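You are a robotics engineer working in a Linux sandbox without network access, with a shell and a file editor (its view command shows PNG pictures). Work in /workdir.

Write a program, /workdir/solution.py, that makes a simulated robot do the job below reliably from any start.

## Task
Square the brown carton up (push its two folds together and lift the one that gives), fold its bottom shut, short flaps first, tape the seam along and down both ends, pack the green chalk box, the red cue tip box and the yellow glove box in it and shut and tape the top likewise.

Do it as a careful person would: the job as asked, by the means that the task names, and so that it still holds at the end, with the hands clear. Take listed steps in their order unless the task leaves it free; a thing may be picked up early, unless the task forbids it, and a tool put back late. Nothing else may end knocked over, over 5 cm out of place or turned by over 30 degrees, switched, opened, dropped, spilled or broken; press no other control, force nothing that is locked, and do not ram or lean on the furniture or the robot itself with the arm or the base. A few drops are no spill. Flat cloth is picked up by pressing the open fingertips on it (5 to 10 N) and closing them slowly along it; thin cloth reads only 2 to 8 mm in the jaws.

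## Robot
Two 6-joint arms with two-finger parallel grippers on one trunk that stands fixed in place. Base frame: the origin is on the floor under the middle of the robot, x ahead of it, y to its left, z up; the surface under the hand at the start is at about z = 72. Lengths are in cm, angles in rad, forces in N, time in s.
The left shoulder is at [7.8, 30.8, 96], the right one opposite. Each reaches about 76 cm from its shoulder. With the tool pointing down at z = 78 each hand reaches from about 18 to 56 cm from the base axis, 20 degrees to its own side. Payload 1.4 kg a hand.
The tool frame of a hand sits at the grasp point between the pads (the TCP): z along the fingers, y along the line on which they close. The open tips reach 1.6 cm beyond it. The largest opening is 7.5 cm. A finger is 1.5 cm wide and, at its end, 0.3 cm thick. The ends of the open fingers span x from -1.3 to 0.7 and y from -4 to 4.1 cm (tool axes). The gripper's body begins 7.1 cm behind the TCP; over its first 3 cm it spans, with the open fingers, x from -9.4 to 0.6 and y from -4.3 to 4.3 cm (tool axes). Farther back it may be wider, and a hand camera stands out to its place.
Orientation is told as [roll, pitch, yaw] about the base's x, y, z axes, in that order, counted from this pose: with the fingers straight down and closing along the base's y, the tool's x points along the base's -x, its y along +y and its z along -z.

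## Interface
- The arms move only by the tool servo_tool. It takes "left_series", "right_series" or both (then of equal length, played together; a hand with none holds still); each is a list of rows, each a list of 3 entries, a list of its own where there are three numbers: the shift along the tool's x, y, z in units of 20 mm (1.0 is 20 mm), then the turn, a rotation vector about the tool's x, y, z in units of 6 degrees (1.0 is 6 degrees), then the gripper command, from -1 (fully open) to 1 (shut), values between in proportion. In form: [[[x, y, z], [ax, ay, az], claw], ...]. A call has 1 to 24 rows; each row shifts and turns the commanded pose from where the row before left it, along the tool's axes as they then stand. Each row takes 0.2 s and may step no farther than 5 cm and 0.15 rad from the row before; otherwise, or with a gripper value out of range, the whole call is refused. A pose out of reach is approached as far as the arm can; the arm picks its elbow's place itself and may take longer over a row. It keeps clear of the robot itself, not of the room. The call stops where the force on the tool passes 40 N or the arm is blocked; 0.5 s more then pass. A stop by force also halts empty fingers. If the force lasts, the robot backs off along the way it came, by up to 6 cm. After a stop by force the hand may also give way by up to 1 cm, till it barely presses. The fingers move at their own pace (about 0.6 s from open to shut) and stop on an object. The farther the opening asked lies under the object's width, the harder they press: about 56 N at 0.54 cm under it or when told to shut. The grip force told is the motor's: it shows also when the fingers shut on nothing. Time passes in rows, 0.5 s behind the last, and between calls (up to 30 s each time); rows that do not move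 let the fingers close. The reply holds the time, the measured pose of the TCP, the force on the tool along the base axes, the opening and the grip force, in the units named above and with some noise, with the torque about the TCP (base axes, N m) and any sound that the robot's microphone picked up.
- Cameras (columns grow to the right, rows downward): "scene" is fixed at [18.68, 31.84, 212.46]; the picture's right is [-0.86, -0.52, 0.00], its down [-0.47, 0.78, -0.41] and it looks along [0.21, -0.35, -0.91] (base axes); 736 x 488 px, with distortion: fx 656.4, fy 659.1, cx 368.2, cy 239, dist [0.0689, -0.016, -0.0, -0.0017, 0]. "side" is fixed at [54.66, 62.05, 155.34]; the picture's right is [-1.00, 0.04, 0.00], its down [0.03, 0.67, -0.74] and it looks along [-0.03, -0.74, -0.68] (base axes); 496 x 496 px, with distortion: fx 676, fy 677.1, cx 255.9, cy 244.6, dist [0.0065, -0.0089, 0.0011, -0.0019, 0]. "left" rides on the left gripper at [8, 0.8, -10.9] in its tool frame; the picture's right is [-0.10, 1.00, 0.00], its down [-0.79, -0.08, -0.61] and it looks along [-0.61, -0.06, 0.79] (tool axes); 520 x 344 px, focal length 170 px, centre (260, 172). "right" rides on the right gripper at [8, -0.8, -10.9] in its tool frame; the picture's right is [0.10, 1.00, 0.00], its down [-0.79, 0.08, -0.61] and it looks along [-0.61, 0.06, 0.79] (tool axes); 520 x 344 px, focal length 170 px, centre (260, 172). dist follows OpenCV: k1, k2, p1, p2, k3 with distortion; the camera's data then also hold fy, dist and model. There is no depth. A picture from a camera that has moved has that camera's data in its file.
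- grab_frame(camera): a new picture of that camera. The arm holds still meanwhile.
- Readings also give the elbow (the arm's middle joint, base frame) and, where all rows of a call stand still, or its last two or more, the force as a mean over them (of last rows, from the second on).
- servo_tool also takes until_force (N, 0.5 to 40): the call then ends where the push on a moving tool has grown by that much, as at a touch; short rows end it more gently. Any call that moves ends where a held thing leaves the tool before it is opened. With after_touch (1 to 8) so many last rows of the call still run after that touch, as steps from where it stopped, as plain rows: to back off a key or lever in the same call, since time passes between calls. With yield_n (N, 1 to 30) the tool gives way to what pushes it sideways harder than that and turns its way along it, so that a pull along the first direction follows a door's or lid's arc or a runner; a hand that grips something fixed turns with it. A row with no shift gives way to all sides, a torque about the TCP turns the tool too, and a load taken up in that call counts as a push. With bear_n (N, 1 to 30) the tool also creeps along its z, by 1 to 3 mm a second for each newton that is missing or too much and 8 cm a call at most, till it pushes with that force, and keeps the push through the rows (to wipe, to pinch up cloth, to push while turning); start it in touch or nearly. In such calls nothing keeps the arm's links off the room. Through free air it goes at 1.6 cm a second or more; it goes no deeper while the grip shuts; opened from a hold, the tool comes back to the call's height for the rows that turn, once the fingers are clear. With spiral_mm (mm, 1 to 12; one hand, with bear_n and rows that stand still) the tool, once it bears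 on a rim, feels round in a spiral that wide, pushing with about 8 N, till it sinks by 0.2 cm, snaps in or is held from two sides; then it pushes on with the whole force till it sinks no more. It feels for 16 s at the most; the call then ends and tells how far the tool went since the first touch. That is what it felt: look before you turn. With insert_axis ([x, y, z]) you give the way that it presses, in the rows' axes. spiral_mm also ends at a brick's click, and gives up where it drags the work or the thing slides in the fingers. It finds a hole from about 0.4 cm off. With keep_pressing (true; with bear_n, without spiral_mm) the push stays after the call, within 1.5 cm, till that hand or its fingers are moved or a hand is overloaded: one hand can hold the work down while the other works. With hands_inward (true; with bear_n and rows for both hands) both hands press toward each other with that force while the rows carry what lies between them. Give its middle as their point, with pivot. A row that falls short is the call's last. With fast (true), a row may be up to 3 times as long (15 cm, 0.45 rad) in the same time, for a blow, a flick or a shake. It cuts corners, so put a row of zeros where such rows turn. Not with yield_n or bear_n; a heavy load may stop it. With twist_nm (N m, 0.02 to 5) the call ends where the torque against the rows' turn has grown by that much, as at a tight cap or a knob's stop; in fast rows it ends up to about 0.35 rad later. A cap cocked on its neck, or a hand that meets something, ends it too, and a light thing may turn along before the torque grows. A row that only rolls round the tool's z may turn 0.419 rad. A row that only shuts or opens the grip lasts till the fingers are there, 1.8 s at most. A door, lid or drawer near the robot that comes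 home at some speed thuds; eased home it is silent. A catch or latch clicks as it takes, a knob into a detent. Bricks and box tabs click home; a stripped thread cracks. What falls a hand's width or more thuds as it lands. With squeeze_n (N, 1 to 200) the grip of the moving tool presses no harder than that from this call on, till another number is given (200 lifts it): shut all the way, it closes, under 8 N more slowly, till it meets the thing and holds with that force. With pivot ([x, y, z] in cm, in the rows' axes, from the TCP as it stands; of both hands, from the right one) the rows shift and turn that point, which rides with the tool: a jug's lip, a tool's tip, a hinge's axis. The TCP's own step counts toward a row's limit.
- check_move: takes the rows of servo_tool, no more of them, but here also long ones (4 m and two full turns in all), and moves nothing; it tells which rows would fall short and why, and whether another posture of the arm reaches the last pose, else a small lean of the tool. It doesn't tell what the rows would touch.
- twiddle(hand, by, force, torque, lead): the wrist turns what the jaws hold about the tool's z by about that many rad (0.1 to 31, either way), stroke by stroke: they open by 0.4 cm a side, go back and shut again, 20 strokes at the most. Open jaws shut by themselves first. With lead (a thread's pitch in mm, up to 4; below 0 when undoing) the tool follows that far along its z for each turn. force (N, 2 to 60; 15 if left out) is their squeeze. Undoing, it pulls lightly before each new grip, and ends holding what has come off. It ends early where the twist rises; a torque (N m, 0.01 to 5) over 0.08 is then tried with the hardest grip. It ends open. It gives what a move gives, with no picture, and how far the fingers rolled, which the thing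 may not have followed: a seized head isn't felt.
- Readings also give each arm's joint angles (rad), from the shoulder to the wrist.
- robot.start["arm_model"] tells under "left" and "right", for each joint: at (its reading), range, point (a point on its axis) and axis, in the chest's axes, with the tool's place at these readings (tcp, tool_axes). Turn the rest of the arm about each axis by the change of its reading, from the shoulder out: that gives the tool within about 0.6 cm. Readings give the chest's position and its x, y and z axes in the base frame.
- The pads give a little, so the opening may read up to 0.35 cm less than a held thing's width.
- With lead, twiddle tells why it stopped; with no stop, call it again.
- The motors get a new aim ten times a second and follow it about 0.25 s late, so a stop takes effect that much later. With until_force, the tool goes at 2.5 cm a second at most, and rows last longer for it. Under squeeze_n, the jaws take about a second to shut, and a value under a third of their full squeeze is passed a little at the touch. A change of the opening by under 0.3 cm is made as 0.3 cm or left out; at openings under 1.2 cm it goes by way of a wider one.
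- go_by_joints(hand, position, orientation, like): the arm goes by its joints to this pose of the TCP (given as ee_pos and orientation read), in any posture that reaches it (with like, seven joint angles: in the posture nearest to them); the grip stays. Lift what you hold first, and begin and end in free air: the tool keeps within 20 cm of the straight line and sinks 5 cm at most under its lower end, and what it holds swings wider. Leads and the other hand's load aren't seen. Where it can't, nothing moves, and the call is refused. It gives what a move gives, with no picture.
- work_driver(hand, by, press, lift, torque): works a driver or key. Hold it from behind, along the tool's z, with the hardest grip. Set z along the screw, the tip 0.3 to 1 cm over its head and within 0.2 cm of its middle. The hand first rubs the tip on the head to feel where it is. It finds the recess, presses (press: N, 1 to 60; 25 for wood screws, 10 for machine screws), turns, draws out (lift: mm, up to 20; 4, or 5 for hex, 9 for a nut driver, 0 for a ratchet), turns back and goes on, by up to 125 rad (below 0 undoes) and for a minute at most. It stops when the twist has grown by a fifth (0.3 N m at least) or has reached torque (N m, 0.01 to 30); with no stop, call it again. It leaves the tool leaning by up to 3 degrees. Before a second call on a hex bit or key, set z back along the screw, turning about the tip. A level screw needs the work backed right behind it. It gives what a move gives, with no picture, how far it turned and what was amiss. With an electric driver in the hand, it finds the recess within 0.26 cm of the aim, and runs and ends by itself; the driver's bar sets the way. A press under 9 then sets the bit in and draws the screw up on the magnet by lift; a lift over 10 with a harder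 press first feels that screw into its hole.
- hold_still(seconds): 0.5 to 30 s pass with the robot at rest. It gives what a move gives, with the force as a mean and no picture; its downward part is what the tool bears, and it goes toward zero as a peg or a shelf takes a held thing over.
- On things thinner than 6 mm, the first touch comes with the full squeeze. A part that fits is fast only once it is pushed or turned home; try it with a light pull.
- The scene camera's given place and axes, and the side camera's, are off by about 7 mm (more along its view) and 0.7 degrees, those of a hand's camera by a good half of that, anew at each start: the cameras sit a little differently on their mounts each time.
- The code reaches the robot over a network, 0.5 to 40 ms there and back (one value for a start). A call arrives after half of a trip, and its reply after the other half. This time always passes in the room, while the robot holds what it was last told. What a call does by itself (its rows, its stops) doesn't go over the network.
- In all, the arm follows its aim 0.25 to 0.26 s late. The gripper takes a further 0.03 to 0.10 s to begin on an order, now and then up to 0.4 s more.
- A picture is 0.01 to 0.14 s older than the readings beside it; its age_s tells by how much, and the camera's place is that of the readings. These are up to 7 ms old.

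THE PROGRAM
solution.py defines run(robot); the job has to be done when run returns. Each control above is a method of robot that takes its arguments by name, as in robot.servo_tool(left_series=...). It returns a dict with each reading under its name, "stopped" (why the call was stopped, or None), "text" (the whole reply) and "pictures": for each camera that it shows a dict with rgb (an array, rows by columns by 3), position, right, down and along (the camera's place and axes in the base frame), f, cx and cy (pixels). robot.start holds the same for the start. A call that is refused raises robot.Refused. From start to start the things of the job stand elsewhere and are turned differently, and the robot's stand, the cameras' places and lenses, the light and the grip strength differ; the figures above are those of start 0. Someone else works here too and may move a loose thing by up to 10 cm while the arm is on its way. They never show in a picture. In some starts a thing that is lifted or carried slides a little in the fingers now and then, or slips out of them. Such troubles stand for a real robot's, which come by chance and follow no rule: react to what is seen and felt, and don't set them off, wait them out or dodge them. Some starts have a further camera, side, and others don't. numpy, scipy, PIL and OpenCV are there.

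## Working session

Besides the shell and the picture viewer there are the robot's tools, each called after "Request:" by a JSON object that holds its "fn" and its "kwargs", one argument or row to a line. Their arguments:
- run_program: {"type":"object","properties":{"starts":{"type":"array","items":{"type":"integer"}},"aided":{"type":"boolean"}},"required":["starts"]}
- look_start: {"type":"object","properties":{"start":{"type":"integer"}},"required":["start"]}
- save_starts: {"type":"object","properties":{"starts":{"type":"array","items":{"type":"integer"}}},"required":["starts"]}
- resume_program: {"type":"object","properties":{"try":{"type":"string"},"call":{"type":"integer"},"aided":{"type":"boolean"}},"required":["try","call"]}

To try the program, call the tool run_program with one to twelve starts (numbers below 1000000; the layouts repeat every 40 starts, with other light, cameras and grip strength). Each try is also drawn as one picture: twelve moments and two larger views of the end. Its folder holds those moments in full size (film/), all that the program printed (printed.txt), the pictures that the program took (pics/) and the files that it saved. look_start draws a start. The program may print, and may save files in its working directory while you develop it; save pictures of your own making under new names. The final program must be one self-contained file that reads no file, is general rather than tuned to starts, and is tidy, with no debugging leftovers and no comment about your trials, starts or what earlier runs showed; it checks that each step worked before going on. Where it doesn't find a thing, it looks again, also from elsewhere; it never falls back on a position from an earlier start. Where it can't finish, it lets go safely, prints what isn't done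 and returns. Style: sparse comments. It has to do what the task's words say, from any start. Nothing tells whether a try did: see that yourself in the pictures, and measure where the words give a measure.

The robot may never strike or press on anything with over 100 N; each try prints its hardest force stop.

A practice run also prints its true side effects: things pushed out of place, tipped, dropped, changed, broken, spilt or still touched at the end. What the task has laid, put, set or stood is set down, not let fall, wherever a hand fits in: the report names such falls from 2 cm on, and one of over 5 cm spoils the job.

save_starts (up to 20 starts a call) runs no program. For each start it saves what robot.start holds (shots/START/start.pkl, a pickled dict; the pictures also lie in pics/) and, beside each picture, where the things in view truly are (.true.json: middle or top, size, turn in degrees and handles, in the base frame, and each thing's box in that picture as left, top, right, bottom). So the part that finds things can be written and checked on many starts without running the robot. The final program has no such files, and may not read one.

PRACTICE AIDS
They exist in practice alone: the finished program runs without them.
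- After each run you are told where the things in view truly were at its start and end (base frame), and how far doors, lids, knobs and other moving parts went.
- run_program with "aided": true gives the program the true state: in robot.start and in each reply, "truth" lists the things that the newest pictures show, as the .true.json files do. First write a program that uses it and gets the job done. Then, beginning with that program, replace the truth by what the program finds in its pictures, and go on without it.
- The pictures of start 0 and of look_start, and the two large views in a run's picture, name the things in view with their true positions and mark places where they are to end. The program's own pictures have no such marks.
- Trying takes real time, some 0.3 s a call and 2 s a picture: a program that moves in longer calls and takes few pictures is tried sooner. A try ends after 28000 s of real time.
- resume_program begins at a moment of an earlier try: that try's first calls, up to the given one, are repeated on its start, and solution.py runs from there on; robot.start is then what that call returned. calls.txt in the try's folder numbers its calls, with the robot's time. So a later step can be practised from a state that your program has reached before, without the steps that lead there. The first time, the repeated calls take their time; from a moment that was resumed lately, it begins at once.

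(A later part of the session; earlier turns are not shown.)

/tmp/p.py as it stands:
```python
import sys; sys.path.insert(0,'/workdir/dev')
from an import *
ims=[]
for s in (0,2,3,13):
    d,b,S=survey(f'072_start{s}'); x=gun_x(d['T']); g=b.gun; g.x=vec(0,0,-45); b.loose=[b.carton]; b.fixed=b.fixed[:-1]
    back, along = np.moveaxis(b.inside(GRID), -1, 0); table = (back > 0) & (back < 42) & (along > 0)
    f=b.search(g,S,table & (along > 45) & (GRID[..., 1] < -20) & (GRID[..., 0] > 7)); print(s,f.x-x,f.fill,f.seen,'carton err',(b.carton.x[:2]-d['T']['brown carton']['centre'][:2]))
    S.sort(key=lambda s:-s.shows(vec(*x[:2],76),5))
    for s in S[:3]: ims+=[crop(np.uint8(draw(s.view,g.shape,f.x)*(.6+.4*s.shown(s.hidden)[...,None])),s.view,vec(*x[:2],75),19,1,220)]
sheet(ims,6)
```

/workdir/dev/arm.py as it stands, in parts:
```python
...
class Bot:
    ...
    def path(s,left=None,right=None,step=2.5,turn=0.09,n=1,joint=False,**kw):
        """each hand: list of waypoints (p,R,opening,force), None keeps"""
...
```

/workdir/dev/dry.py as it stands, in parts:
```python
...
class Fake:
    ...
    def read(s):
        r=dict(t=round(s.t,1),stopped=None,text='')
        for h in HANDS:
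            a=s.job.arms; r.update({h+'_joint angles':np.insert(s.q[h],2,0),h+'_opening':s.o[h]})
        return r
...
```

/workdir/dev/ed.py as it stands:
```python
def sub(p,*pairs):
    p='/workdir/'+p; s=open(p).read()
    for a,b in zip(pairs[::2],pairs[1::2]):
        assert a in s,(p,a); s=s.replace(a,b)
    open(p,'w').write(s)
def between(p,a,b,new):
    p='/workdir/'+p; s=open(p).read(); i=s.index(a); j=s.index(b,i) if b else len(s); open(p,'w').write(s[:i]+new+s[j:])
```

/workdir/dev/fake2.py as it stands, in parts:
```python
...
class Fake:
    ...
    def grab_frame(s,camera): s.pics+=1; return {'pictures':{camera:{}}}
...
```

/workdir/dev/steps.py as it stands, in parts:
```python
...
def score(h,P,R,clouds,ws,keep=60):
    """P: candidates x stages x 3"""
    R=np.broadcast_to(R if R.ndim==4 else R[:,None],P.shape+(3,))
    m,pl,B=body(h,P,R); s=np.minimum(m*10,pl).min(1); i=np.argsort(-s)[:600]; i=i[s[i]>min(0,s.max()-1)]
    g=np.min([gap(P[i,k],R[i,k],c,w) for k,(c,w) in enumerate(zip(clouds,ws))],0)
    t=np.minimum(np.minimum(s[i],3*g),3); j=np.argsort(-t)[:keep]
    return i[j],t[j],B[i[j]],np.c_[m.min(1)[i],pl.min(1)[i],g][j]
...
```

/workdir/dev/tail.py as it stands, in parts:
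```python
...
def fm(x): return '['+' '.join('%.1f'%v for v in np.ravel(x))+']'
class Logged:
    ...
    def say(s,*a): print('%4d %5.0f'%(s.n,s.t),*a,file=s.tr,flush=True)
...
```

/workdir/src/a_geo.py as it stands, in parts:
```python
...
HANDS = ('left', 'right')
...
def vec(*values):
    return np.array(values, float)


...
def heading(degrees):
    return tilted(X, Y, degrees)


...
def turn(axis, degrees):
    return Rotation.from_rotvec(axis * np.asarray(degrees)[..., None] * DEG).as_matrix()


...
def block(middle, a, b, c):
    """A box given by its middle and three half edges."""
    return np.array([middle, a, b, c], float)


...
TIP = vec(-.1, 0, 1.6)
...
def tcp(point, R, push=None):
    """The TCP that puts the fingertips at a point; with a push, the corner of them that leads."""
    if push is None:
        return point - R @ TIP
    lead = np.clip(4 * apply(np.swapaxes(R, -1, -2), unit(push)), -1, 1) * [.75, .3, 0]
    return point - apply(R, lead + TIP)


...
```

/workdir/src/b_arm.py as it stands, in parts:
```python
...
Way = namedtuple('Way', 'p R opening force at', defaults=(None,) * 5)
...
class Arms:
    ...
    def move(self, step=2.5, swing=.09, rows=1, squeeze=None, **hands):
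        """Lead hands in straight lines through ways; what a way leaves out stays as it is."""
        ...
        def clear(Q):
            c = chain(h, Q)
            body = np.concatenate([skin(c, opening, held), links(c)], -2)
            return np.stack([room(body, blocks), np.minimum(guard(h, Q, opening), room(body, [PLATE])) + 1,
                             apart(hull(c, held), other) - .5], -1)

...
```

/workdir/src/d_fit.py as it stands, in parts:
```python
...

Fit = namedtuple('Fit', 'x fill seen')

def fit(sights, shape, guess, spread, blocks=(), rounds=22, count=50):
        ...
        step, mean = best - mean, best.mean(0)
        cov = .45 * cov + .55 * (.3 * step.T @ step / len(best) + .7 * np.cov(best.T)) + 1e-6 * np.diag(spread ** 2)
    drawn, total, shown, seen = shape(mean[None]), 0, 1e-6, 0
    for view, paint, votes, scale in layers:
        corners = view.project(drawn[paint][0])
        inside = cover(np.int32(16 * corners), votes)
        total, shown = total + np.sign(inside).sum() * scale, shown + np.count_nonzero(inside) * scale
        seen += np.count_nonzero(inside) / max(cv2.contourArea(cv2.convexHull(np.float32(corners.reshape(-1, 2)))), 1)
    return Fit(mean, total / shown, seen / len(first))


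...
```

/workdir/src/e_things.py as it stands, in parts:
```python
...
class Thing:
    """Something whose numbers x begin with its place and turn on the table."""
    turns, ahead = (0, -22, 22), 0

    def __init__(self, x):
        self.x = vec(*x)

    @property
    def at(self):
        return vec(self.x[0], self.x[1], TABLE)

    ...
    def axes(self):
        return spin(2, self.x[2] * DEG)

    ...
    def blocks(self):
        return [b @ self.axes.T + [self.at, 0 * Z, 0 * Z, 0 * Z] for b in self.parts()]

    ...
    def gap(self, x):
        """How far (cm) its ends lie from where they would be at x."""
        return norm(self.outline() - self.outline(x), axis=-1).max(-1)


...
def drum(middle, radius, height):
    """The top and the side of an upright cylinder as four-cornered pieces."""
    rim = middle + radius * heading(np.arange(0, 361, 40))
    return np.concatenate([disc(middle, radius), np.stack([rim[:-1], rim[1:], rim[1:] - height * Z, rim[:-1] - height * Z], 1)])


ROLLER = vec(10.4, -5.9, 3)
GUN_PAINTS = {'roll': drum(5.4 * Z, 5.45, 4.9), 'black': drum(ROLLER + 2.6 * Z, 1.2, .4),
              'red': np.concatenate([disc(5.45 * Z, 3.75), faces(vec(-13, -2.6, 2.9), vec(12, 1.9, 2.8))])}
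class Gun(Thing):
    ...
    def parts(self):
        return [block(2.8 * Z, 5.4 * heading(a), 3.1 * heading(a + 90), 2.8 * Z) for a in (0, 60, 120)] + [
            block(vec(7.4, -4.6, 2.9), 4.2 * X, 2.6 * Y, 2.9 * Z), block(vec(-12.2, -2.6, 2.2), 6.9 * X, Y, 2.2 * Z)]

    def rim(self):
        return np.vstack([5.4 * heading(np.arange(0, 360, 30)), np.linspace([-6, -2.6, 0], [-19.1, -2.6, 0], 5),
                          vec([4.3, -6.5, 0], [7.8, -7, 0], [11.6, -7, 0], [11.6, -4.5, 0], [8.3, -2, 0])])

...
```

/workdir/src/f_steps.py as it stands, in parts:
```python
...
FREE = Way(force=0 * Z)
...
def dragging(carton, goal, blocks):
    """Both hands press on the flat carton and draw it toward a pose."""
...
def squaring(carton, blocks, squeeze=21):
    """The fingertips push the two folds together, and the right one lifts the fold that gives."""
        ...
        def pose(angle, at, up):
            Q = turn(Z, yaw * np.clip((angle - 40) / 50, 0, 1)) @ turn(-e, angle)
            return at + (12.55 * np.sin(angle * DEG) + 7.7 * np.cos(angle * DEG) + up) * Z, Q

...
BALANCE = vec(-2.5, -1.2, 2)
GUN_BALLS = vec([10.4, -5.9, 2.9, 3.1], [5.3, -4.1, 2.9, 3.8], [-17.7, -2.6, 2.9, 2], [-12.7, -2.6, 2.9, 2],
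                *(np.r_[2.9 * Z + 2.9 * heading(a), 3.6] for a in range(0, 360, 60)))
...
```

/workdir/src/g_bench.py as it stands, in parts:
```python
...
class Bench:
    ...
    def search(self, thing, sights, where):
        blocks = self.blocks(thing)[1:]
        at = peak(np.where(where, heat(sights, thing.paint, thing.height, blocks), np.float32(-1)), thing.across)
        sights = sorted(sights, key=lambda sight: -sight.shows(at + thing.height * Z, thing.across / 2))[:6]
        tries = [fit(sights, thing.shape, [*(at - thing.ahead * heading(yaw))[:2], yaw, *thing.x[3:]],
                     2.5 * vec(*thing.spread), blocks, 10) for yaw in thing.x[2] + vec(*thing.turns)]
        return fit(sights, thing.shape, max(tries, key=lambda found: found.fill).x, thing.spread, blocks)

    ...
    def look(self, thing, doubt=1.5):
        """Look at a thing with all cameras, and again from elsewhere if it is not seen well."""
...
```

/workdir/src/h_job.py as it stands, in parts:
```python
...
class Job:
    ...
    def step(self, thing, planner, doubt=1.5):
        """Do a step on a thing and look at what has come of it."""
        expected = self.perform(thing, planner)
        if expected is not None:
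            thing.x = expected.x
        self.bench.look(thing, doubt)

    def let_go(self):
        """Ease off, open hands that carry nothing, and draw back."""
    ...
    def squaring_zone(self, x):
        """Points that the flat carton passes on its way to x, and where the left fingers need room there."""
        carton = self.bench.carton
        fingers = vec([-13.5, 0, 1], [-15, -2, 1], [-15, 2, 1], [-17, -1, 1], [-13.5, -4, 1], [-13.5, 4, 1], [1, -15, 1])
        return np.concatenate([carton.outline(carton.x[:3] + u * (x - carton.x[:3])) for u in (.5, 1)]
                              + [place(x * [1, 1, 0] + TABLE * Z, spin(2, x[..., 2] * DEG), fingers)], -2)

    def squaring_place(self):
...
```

View /workdir/v/a.jpg

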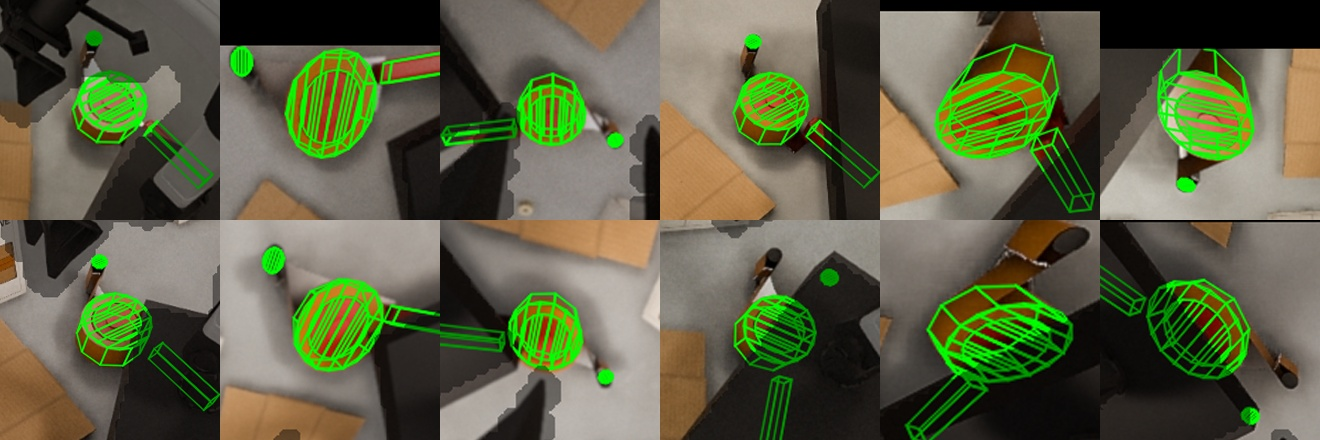

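```bash
cd /workdir && python3 - <<'E'
import sys; sys.path.insert(0,'dev')
from ed import *
sub('src/e_things.py',"GUN_PAINTS = {'roll': drum(5.4 * Z, 5.45, 4.9), 'black': drum(ROLLER + 2.6 * Z, 1.2, .4),",
"""STRIP = vec([[4.1, 3.5, .6], [4.1, 3.5, 5.3], [11.3, -5.1, 5.3], [11.3, -5.1, .6]])
GUN_PAINTS = {'roll': np.concatenate([drum(5.4 * Z, 5.45, 4.9), STRIP]), 'black': drum(ROLLER + 2.6 * Z, 1.2, .4),""",
"block(vec(7.4, -4.6, 2.9), 4.2 * X, 2.6 * Y, 2.9 * Z), block(","block(vec(7.4, -4.9, 2.9), 4.2 * X, 2.2 * Y, 2.9 * Z),\n            block(vec(7, -1.4, 2.9), 5.6 * heading(-50), heading(40), 2.9 * Z), block(","[8.3, -2, 0]","[8.9, -2.3, 0], [6.5, .6, 0]","(0, -22, 22), 0","(0, -22, 22), 0")
sub('src/f_steps.py',"[5.3, -4.1, 2.9, 3.8], ","[6.2, -2.8, 2.9, 4], ")
sub('src/d_fit.py',"'x fill seen'","'x fill seen score'","    return Fit(mean, total / shown, seen / len(first))","    return Fit(mean, total / shown, seen / len(first), score.max())")
sub('src/g_bench.py',"key=lambda found: found.fill).x","key=lambda found: found.score).x")
E
python3 /tmp/p.py; cat > /tmp/sq.py <<'E'

def trial(job,name,hl,hr,lean,lift,forces,inward=False):
    arms,bench,carton=job.arms,job.bench,job.bench.carton
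    def planner():
        plan=squaring(carton,bench.blocks(carton)); e,t,_=carton.axes.T
        Lr,R=plan.ready['left'].R,plan.ready['right'].R
        R=turn(t,lean)@R
        feet={'left':tcp(carton.at-13.1*e,Lr,-Z),'right':tcp(carton.at+28.2*e,R,-Z)}
        def shear():
            L.grab_frame(camera='scene'); T=L.T; o=max((T[k] for k in T if k.endswith('wall')),key=lambda o:o['call']); return o['now'] if o['now']<90 else 180-o['now']
        def tips(): return ' '.join(fm((arms.pose(h)[0]+arms.pose(h)[1]@TIP-carton.at-err[h])@carton.axes) for h in HANDS)+' zr'+fm(10*arms.pose('right')[1][:,2]@carton.axes)
        err={}
        def act(arms):
            arms.move(right=Way(R=R))
            arms.move(step=1, **{h: Way(p + 1.6 * Z) for h, p in feet.items()})
            arms.move(step=.3, **{h: Way(p - .5 * Z, force=-3 * Z) for h, p in feet.items()})
            error = {h: (arms.pose(h)[0] - p) * Z for h, p in feet.items()}; err.update(error)
            arms.move(step=.5, **{h: Way(p + error[h] + .25 * Z, force=0 * Z) for h, p in feet.items()})
            start = feet['right'] + error['right'] + hr * Z - 2 * e
            arms.move(step=.5, left=Way(feet['left'] + error['left'] + hl * Z + 1.6 * e), right=Way(start))
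            down=3*Z*(hl<.2)
            arms.move(left=[Way(force=f * e - down) for f in (5, 14)], right=[Way(force=-f * e) for f in (5, 14)])
            L.say('TRIAL',name,tips())
            arms.move(step=.6, right=Way(start + lift * Z)); res=[]
            try:
                for f in forces:
                    arms.move(left=Way(force=f * e - down), right=Way(force=-f * e+f*lift/37*-Z)); s=shear()
                    res.append('%d(%.0f,%.0f):%.1f'%(f,-vec(*arms.read['left_force'])@e,vec(*arms.read['right_force'])@e,s))
                    if s>9: break
            finally: L.say('TRIAL    ',*res,tips())
            arms.move(left=Way(force=10*e-down), right=Way(force=-10*e)); arms.move(step=.6,right=Way(start+.5*Z))
            arms.move(left=FREE,right=FREE); arms.move(left=Way(feet['left'] + 3 * Z), right=Way(feet['right'] + 3 * Z))
        return plan._replace(act=act)
    try: job.step(carton,planner)
    except Trouble as e: L.say('TRIAL trouble',e); job.let_go(); bench.look(carton)
def experiment(self):
    bench=self.bench
    goal = self.squaring_place(); self.clear(self.squaring_zone(goal))
    if bench.carton.gap(goal) > 1: self.step(bench.carton, lambda: dragging(bench.carton, goal, bench.blocks(bench.carton)))
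    F=(14,17,20,22,24,26)
    for name,hl,hr,lean,lift in (('base',.15,.25,0,3),('high',.15,.75,0,3),('upright',.15,.25,-12,3),('lefthigh',.45,.25,0,3),('lift6',.15,.25,0,6)):
        if bench.carton.x[3]<9: trial(self,name,hl,hr,lean,lift,F)
Job.square=experiment
E
dev/mk.sh 2 "" /tmp/sq.py
```

```text
0 [ 0.14 -0.34  0.16] 0.614157167236244 3.841858173372998 carton err [0.11 0.  ]
2 [-0.15 -0.13 -1.03] 0.6523570158102759 4.469652585509602 carton err [-0.13 -0.07]
3 [-0.6  -0.11  0.9 ] 0.6206036312725403 3.7545169253572066 carton err [-0.21 -0.27]
13 [-0.83  0.14 -1.96] 0.7169381799769082 2.836564377608259 carton err [-0.52 -0.08]
```

Request:
{"fn": "run_program", "kwargs": {
  "starts": [2,3,13],
  "aided": true
}}

```text
start 2: the program ran to its end; ended at 228 s after 161 calls; force stops 0; side effects: none; picture: runs/075_start2/film.png
truly, at the start (base frame, cm): brown carton middle [49.1, -1.1, 72.2], turned -135.0 degrees; green chalk box middle [50.1, 25.5, 73.4], turned 30.0 degrees; brown carton inside top [46.0, 2.1, 79.8], turned -135.0 degrees; red cue tip box middle [65.9, 17.1, 73.5], turned -142.0 degrees; yellow glove box middle [70.9, 5.9, 73.7], turned -83.0 degrees; brown carton back bottom flap middle [32.3, -5.4, 73.1], turned to 0.0 degrees (shut 90.0, open 0.0); brown carton left bottom flap middle [45.6, 7.4, 72.8], turned to 0.0 degrees (shut 90.0, open 0.0); brown carton right bottom flap middle [30.1, -8.1, 72.4], turned to -0.0 degrees (shut 90.0, open 0.0); brown carton front bottom flap middle [42.9, 5.2, 72.2], turned to 0.0 degrees (shut 90.0, open 0.0); brown carton back wall middle [38.5, -11.7, 73.1], turned to 178.0 degrees (shut 90.0, open 0.0); red tape gun middle [19.7, -24.6, 74.9], turned -45.0 degrees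; brown carton left wall middle [51.6, 1.4, 72.8], turned to 2.0 degrees (shut 90.0, open 0.0); brown carton back top flap middle [44.8, -17.9, 73.1], turned to 0.0 degrees (shut 90.0, open 0.0); brown carton front top flap middle [55.4, -7.3, 72.2], turned to 0.0 degrees (shut 90.0, open 0.0); brown carton left top flap middle [57.6, -4.6, 72.8], turned to 0.0 degrees (shut 90.0, open 0.0)
truly, at the end (base frame, cm): brown carton middle [43.9, 0.8, 72.2], turned -136.0 degrees; green chalk box middle [50.1, 25.5, 73.4], turned 30.0 degrees; brown carton inside top [40.8, 4.0, 79.8], turned -136.0 degrees; red cue tip box middle [65.9, 17.1, 73.5], turned -142.0 degrees; yellow glove box middle [70.9, 5.9, 73.7], turned -83.0 degrees; red tape gun middle [18.5, -25.7, 74.9], turned -47.0 degrees; brown carton left bottom flap middle [40.6, 9.4, 72.8], turned to 0.2 degrees (shut 90.0, open 0.0); brown carton front bottom flap middle [37.8, 7.2, 72.2], turned to 0.2 degrees (shut 90.0, open 0.0); brown carton back top flap middle [39.2, -16.0, 73.1], turned to -0.0 degrees (shut 90.0, open 0.0); brown carton back wall middle [33.1, -9.6, 73.1], turned to 178.0 degrees (shut 90.0, open 0.0); brown carton left wall middle [46.4, 3.2, 72.8], turned to 2.0 degrees (shut 90.0, open 0.0); brown carton back bottom flap middle [26.9, -3.1, 73.1], turned to 0.2 degrees (shut 90.0, open 0.0); brown carton right bottom flap middle [24.7, -5.8, 72.4], turned to 0.1 degrees (shut 90.0, open 0.0); brown carton left top flap middle [52.3, -2.9, 72.8], turned to 0.3 degrees (shut 90.0, open 0.0); brown carton front top flap middle [50.0, -5.6, 72.2], turned to 0.0 degrees (shut 90.0, open 0.0); cracked collar middle [7.4, -51.3, 72.9], turned -135.0 degrees
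truly, parts that move: brown carton back bottom flap turns from 90 (shut) to 0 (open) degrees: 0 at the start, 0 to 0.2 on the way, 0.2 at the end; brown carton left bottom flap turns from 90 (shut) to 0 (open) degrees: 0 at the start, 0 to 0.2 on the way, 0.2 at the end; brown carton right bottom flap turns from 90 (shut) to 0 (open) degrees: -0 at the start, -0 to 0.1 on the way, 0.1 at the end; brown carton front bottom flap turns from 90 (shut) to 0 (open) degrees: 0 at the start, 0 to 0.3 on the way, 0.2 at the end; brown carton back wall turns from 90 (shut) to 0 (open) degrees: 178 at the start, 166.7 to 178 on the way, 178 at the end; brown carton left wall turns from 90 (shut) to 0 (open) degrees: 2 at the start, 2 to 13.3 on the way, 2 at the end; brown carton back top flap turns from 90 (shut) to 0 (open) degrees: 0 at the start, -0.1 to 0 on the way, -0 at the end; brown carton front top flap turns from 90 (shut) to 0 (open) degrees: 0 at the start, 0 to 0.4 on the way, 0 at the end
END t228

start 3: the program ran to its end; ended at 177 s after 107 calls; force stops 1, the hardest at 40 N; side effects: none; picture: runs/075_start3/film.png
truly, at the start (base frame, cm): brown carton middle [43.2, -15.0, 72.2], turned -128.0 degrees; green chalk box middle [35.1, 9.1, 73.4], turned 68.0 degrees; brown carton inside top [39.7, -12.3, 79.8], turned -128.0 degrees; red cue tip box middle [50.9, 2.1, 73.5], turned 148.0 degrees; yellow glove box middle [65.2, -8.0, 73.7], turned 109.0 degrees; brown carton back wall middle [33.9, -26.8, 73.1], turned to 178.0 degrees (shut 90.0, open 0.0); brown carton back bottom flap middle [26.9, -21.3, 73.1], turned to 0.0 degrees (shut 90.0, open 0.0); brown carton left wall middle [45.4, -12.3, 72.8], turned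 to 2.0 degrees (shut 90.0, open 0.0); brown carton front bottom flap middle [36.2, -9.5, 72.2], turned to 0.0 degrees (shut 90.0, open 0.0); brown carton back top flap middle [40.8, -32.3, 73.1], turned to 0.0 degrees (shut 90.0, open 0.0); brown carton left bottom flap middle [38.7, -7.0, 72.8], turned to 0.0 degrees (shut 90.0, open 0.0); brown carton front top flap middle [50.2, -20.6, 72.2], turned to 0.0 degrees (shut 90.0, open 0.0); brown carton left top flap middle [52.0, -17.6, 72.8], turned to 0.0 degrees (shut 90.0, open 0.0); carton leaflet middle [55.9, -42.1, 85.3], turned -136.0 degrees; red tape gun middle [15.5, -43.2, 74.9], turned -37.0 degrees
truly, at the end (base frame, cm): brown carton middle [40.2, -16.4, 72.2], turned -130.0 degrees; green chalk box middle [35.1, 9.1, 73.4], turned 68.0 degrees; brown carton inside top [36.9, -13.5, 79.8], turned -130.0 degrees; red cue tip box middle [50.9, 2.1, 73.5], turned 148.0 degrees; yellow glove box middle [65.2, -8.0, 73.7], turned 109.0 degrees; red tape gun middle [10.7, -46.1, 74.9], turned -38.0 degrees; brown carton back wall middle [30.5, -27.8, 73.1], turned to 178.0 degrees (shut 90.0, open 0.0); brown carton back top flap middle [37.3, -33.6, 73.1], turned to -0.4 degrees (shut 90.0, open 0.0); brown carton back bottom flap middle [23.8, -22.1, 73.1], turned to -0.4 degrees (shut 90.0, open 0.0); brown carton left bottom flap middle [36.1, -8.2, 72.8], turned to 0.2 degrees (shut 90.0, open 0.0); brown carton front bottom flap middle [33.5, -10.7, 72.2], turned to 0.0 degrees (shut 90.0, open 0.0); carton leaflet middle [55.9, -42.1, 85.3], turned -136.0 degrees; brown carton left wall middle [42.5, -13.7, 72.8], turned to 2.0 degrees (shut 90.0, open 0.0); brown carton front top flap middle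 [47.0, -22.2, 72.2], turned to -0.0 degrees (shut 90.0, open 0.0); brown carton left top flap middle [49.0, -19.3, 72.8], turned to 0.3 degrees (shut 90.0, open 0.0); cracked collar middle [-6.7, -65.4, 72.9], turned -135.0 degrees
truly, parts that move: brown carton back wall turns from 90 (shut) to 0 (open) degrees: 178 at the start, 171.6 to 178 on the way, 178 at the end; brown carton back bottom flap turns from 90 (shut) to 0 (open) degrees: 0 at the start, -0.4 to 0 on the way, -0.4 at the end; brown carton left wall turns from 90 (shut) to 0 (open) degrees: 2 at the start, 2 to 8.4 on the way, 2 at the end; brown carton front bottom flap turns from 90 (shut) to 0 (open) degrees: 0 at the start, 0 to 0 on the way, 0 at the end; brown carton back top flap turns from 90 (shut) to 0 (open) degrees: 0 at the start, -0.4 to 0 on the way, -0.4 at the end; brown carton left bottom flap turns from 90 (shut) to 0 (open) degrees: 0 at the start, 0 to 0.2 on the way, 0.2 at the end; brown carton front top flap turns from 90 (shut) to 0 (open) degrees: 0 at the start, 0 to 0.1 on the way, -0 at the end; brown carton left top flap turns from 90 (shut) to 0 (open) degrees: 0 at the start, 0 to 0.3 on the way, 0.3 at the end
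STOPPED squaring the carton up : stopped in row 3 (right hand): the arm was blocked (arm near the robot's body); the commanded pose is now the measured one t169

start 13: the program ran to its end; ended at 224 s after 157 calls; force stops 0; side effects: none; picture: runs/075_start13/film.png
truly, at the start (base frame, cm): brown carton middle [36.6, -1.5, 72.2], turned -145.0 degrees; green chalk box middle [44.5, 18.3, 73.4], turned 23.0 degrees; brown carton inside top [34.0, 2.2, 79.8], turned -145.0 degrees; red cue tip box middle [66.0, 6.2, 73.5], turned 132.0 degrees; yellow glove box middle [56.1, 4.8, 73.7], turned 129.0 degrees; brown carton back wall middle [24.3, -10.1, 73.1], turned to 178.0 degrees (shut 90.0, open 0.0); brown carton back top flap middle [29.3, -17.4, 73.1], turned to 0.0 degrees (shut 90.0, open 0.0); brown carton front top flap middle [41.6, -8.8, 72.2], turned to 0.0 degrees (shut 90.0, open 0.0); brown carton left wall middle [39.5, 0.5, 72.8], turned to 2.0 degrees (shut 90.0, open 0.0); brown carton left top flap middle [44.3, -6.5, 72.8], turned to 0.0 degrees (shut 90.0, open 0.0); brown carton back bottom flap middle [19.2, -2.8, 73.1], turned to 0.0 degrees (shut 90.0, open 0.0); brown carton front bottom flap middle [31.5, 5.8, 72.2], turned to 0.0 degrees (shut 90.0, open 0.0); brown carton right bottom flap middle [16.5, -5.1, 72.4], turned to -0.0 degrees (shut 90.0, open 0.0); brown carton left bottom flap middle [34.6, 7.5, 72.8], turned to 0.0 degrees (shut 90.0, open 0.0); red tape gun middle [10.9, -32.0, 74.9], turned -23.0 degrees; carton leaflet middle [50.0, -39.2, 85.3], turned -136.0 degrees
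truly, at the end (base frame, cm): brown carton middle [33.3, -9.7, 72.2], turned -128.0 degrees; green chalk box middle [44.5, 18.3, 73.4], turned 23.0 degrees; brown carton inside top [29.7, -7.0, 79.8], turned -128.0 degrees; red cue tip box middle [66.0, 6.2, 73.5], turned 132.0 degrees; yellow glove box middle [56.4, 5.0, 73.7], turned 127.0 degrees; red tape gun middle [9.5, -33.2, 74.9], turned -26.0 degrees; brown carton back top flap middle [31.2, -27.0, 73.1], turned to 0.0 degrees (shut 90.0, open 0.0); brown carton back wall middle [24.1, -21.6, 73.1], turned to 178.0 degrees (shut 90.0, open 0.0); brown carton left bottom flap middle [28.7, -1.7, 72.8], turned to 0.0 degrees (shut 90.0, open 0.0); brown carton right bottom flap middle [15.3, -19.2, 72.4], turned to -0.0 degrees (shut 90.0, open 0.0); brown carton front bottom flap middle [26.2, -4.3, 72.2], turned to 0.0 degrees (shut 90.0, open 0.0); brown carton back bottom flap middle [17.1, -16.2, 73.1], turned to 0.0 degrees (shut 90.0, open 0.0); brown carton left wall middle [35.4, -6.9, 72.8], turned to 2.0 degrees (shut 90.0, open 0.0); carton leaflet middle [50.0, -39.2, 85.3], turned -136.0 degrees; brown carton left top flap middle [42.2, -12.1, 72.8], turned to 0.0 degrees (shut 90.0, open 0.0); brown carton front top flap middle [40.3, -15.1, 72.2], turned to 0.0 degrees (shut 90.0, open 0.0)
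truly, parts that move: brown carton back wall turns from 90 (shut) to 0 (open) degrees: 178 at the start, 178 to 178 on the way, 178 at the end; brown carton back top flap turns from 90 (shut) to 0 (open) degrees: 0 at the start, 0 to 0 on the way, 0 at the end; brown carton front top flap turns from 90 (shut) to 0 (open) degrees: 0 at the start, 0 to 0 on the way, 0 at the end; brown carton left wall turns from 90 (shut) to 0 (open) degrees: 2 at the start, 2 to 2 on the way, 2 at the end; brown carton left top flap turns from 90 (shut) to 0 (open) degrees: 0 at the start, 0 to 0 on the way, 0 at the end; brown carton back bottom flap turns from 90 (shut) to 0 (open) degrees: 0 at the start, 0 to 0 on the way, 0 at the end; brown carton front bottom flap turns from 90 (shut) to 0 (open) degrees: 0 at the start, 0 to 0 on the way, 0 at the end; brown carton right bottom flap turns from 90 (shut) to 0 (open) degrees: -0 at the start, -0 to -0 on the way, -0 at the end
END t224
```

```bash
cd /workdir; for s in 2 3 13; do echo "== $s"; grep -v " plan \| done \|find [gryc]\|STEP" runs/075_start$s/trace.txt | grep -v "see carton off0" | cut -c1-215; done
```

```text
== 2
  52    85   find tape gun [22.8 -26.7 -47.5] err [-0.2 -0.1 -2.5] z2.9 tilt0 f0.65/4.2
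  52    85   corner [55.1 39.5 72.0] [-45.2] offsets [-0.1 0.4 0.3 1.5 -0.1 -4.0] [-0.0 0.4 0.2 -0.3 -0.4 -1.3] fixed 5
  57   111  ACT trial
  63   120 TRIAL base [-11.9 0.8 0.7] [24.4 1.1 0.7] zr[-2.1 0.2 -9.8]
  72   126 TRIAL     14(16,12):2.0 17(17,16):2.0 20(21,18):2.0 22(16,18):13.2 [-11.2 0.9 0.7] [24.2 1.2 3.6] zr[-2.2 0.3 -9.7]
  81   138   see carton off3.6 [46.0 -0.1 -132.4 1.3] err [-0.4 0.0 -0.4 -0.7] tilt0 f0.96/2.9 f0.97/2.9 cpu1.2
  86   144  ACT trial
  92   154 TRIAL high [-11.7 0.9 0.6] [24.7 0.6 1.1] zr[-2.0 0.2 -9.8]
  99   158 TRIAL     14(13,13):2.0 17(18,15):2.7 20(22,19):13.1 [-11.0 1.1 0.7] [24.5 0.6 4.1] zr[-2.2 0.3 -9.8]
 108   170   see carton off1.0 [46.5 0.2 -133.1 1.3] err [-0.3 0.0 -0.1 -0.7] tilt0 f0.96/3.0 cpu0.4
 113   176  ACT trial
 119   186 TRIAL upright [-11.7 0.9 0.6] [24.8 0.4 0.5] zr[-0.0 -1.6 -9.9]
 130   192 TRIAL     14(17,13):2.0 17(15,17):2.0 20(18,19):2.0 22(22,20):2.0 24(20,22):12.6 [-11.0 1.1 0.6] [24.4 0.4 3.3] zr[-0.2 -1.5 -9.9]
 139   205   see carton off4.3 [43.6 0.8 -136.4 1.7] err [-0.3 0.0 -0.4 -0.3] tilt0 f0.96/2.9 f0.96/2.9 cpu1.3
 139   205 TRIAL trouble the arms have no room for it
 150   217 TRIAL trouble the arms have no room for it
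 161   228 END
== 3
  52    84   find tape gun [18.5 -45.0 -55.7] err [-0.5 -0.2 -18.7] z2.9 tilt0 f0.67/3.7
  52    84   corner [41.2 25.3 72.0] [-45.6] offsets [-0.2 0.4 0.2 -0.1 -1.8 -1.3] [-0.1 0.4 0.2 0.3 0.8 -0.4] fixed 5
  59   112  ACT dragging
  68   128   see carton off1.2 [41.7 -17.4 -127.6 1.3] err [-0.3 -0.4 0.4 -0.7] tilt0 f0.97/3.0 cpu0.4
  73   136  ACT trial
  79   145 TRIAL base [-10.9 0.8 0.7] [25.8 -1.1 0.4] zr[-1.6 -1.8 -9.7]
  91   152      ! [('stopped', 'stopped in row 2 (left hand): the force on the tool passed its limit at 40 N (the readings are from after the stop); the commanded pose is now the measured one')]
  91   152 TRIAL     14(15,12):2.0 17(17,16):2.0 20(19,18):2.0 22(19,21):2.0 24(21,23):2.2 [-11.1 0.9 0.6] [26.0 -2.1 3.7] zr[-1.4 -2.2 -9.6]
  91   152 TRIAL trouble stopped in row 2 (left hand): the force on the tool passed its limit at 40 N (the readings are from after the stop); the commanded pose is now the measured one
 101   169      ! [('stopped', "stopped in row 3 (right hand): the arm was blocked (arm near the robot's body); the commanded pose is now the measured one")]
 101   169 STOPPED stopped in row 3 (right hand): the arm was blocked (arm near the robot's body); the commanded pose is now the measured one
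== 13
  52    84   find tape gun [13.8 -32.5 -24.9] err [-0.9 0.2 -1.9] z2.9 tilt0 f0.72/3.2
  52    84   corner [48.3 31.4 72.0] [-46.9] offsets [-0.1 0.5 0.3 -2.4 -2.0 -1.1] [-0.2 0.5 0.2 -0.8 1.3 -1.1] fixed 5
  57   111  ACT dragging
  66   126   see carton off2.2 [38.0 -5.4 -133.5 3.0] err [-0.7 0.0 -0.5 1.0] tilt0 f0.96/3.0 cpu0.3
  67   129      ! [('right hand out of reach, approached as far as the arm can', "row 8 (row 8: the arm would meet the robot's body; short by 1.0 cm and 0.052 rad)")]
  73   134  ACT trial
  76   138      ! [('right hand out of reach, approached as far as the arm can', "row 7 (row 7: the arm would meet the robot's body; short by 0.3 cm and 0.0 rad)")]
  76   138 TRIAL trouble right hand out of reach, approached as far as the arm can: row 7 (row 7: the arm would meet the robot's body; short by 0.3 cm and 0.0 rad)
  90   157      ! [('right hand out of reach, approached as far as the arm can', "row 10 (row 10: the arm would meet the robot's body; short by 0.8 cm and 0.035 rad)")]
  96   162  ACT trial
 102   171 TRIAL high [-9.4 0.1 0.7] [23.6 0.2 1.9] zr[-2.6 -4.9 -8.4]
 115   178 TRIAL     14(1,-1):2.0 17(2,1):2.0 20(1,0):2.0 22(1,1):2.0 24(0,1):2.0 26(1,2):2.0 [1.6 -4.4 3.0] [16.8 3.9 6.8] zr[-5.5 -3.9 -7.4]
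 124   192   see carton off9.0 [32.6 -9.9 -127.9 1.9] err [-0.7 -0.2 0.1 -0.1] tilt0 f0.96/2.6 f0.96/2.6 cpu1.2
 124   192 TRIAL trouble the arms have no room for it
 135   203 TRIAL trouble the arms have no room for it
 146   214 TRIAL trouble the arms have no room for it
 157   224 END
```

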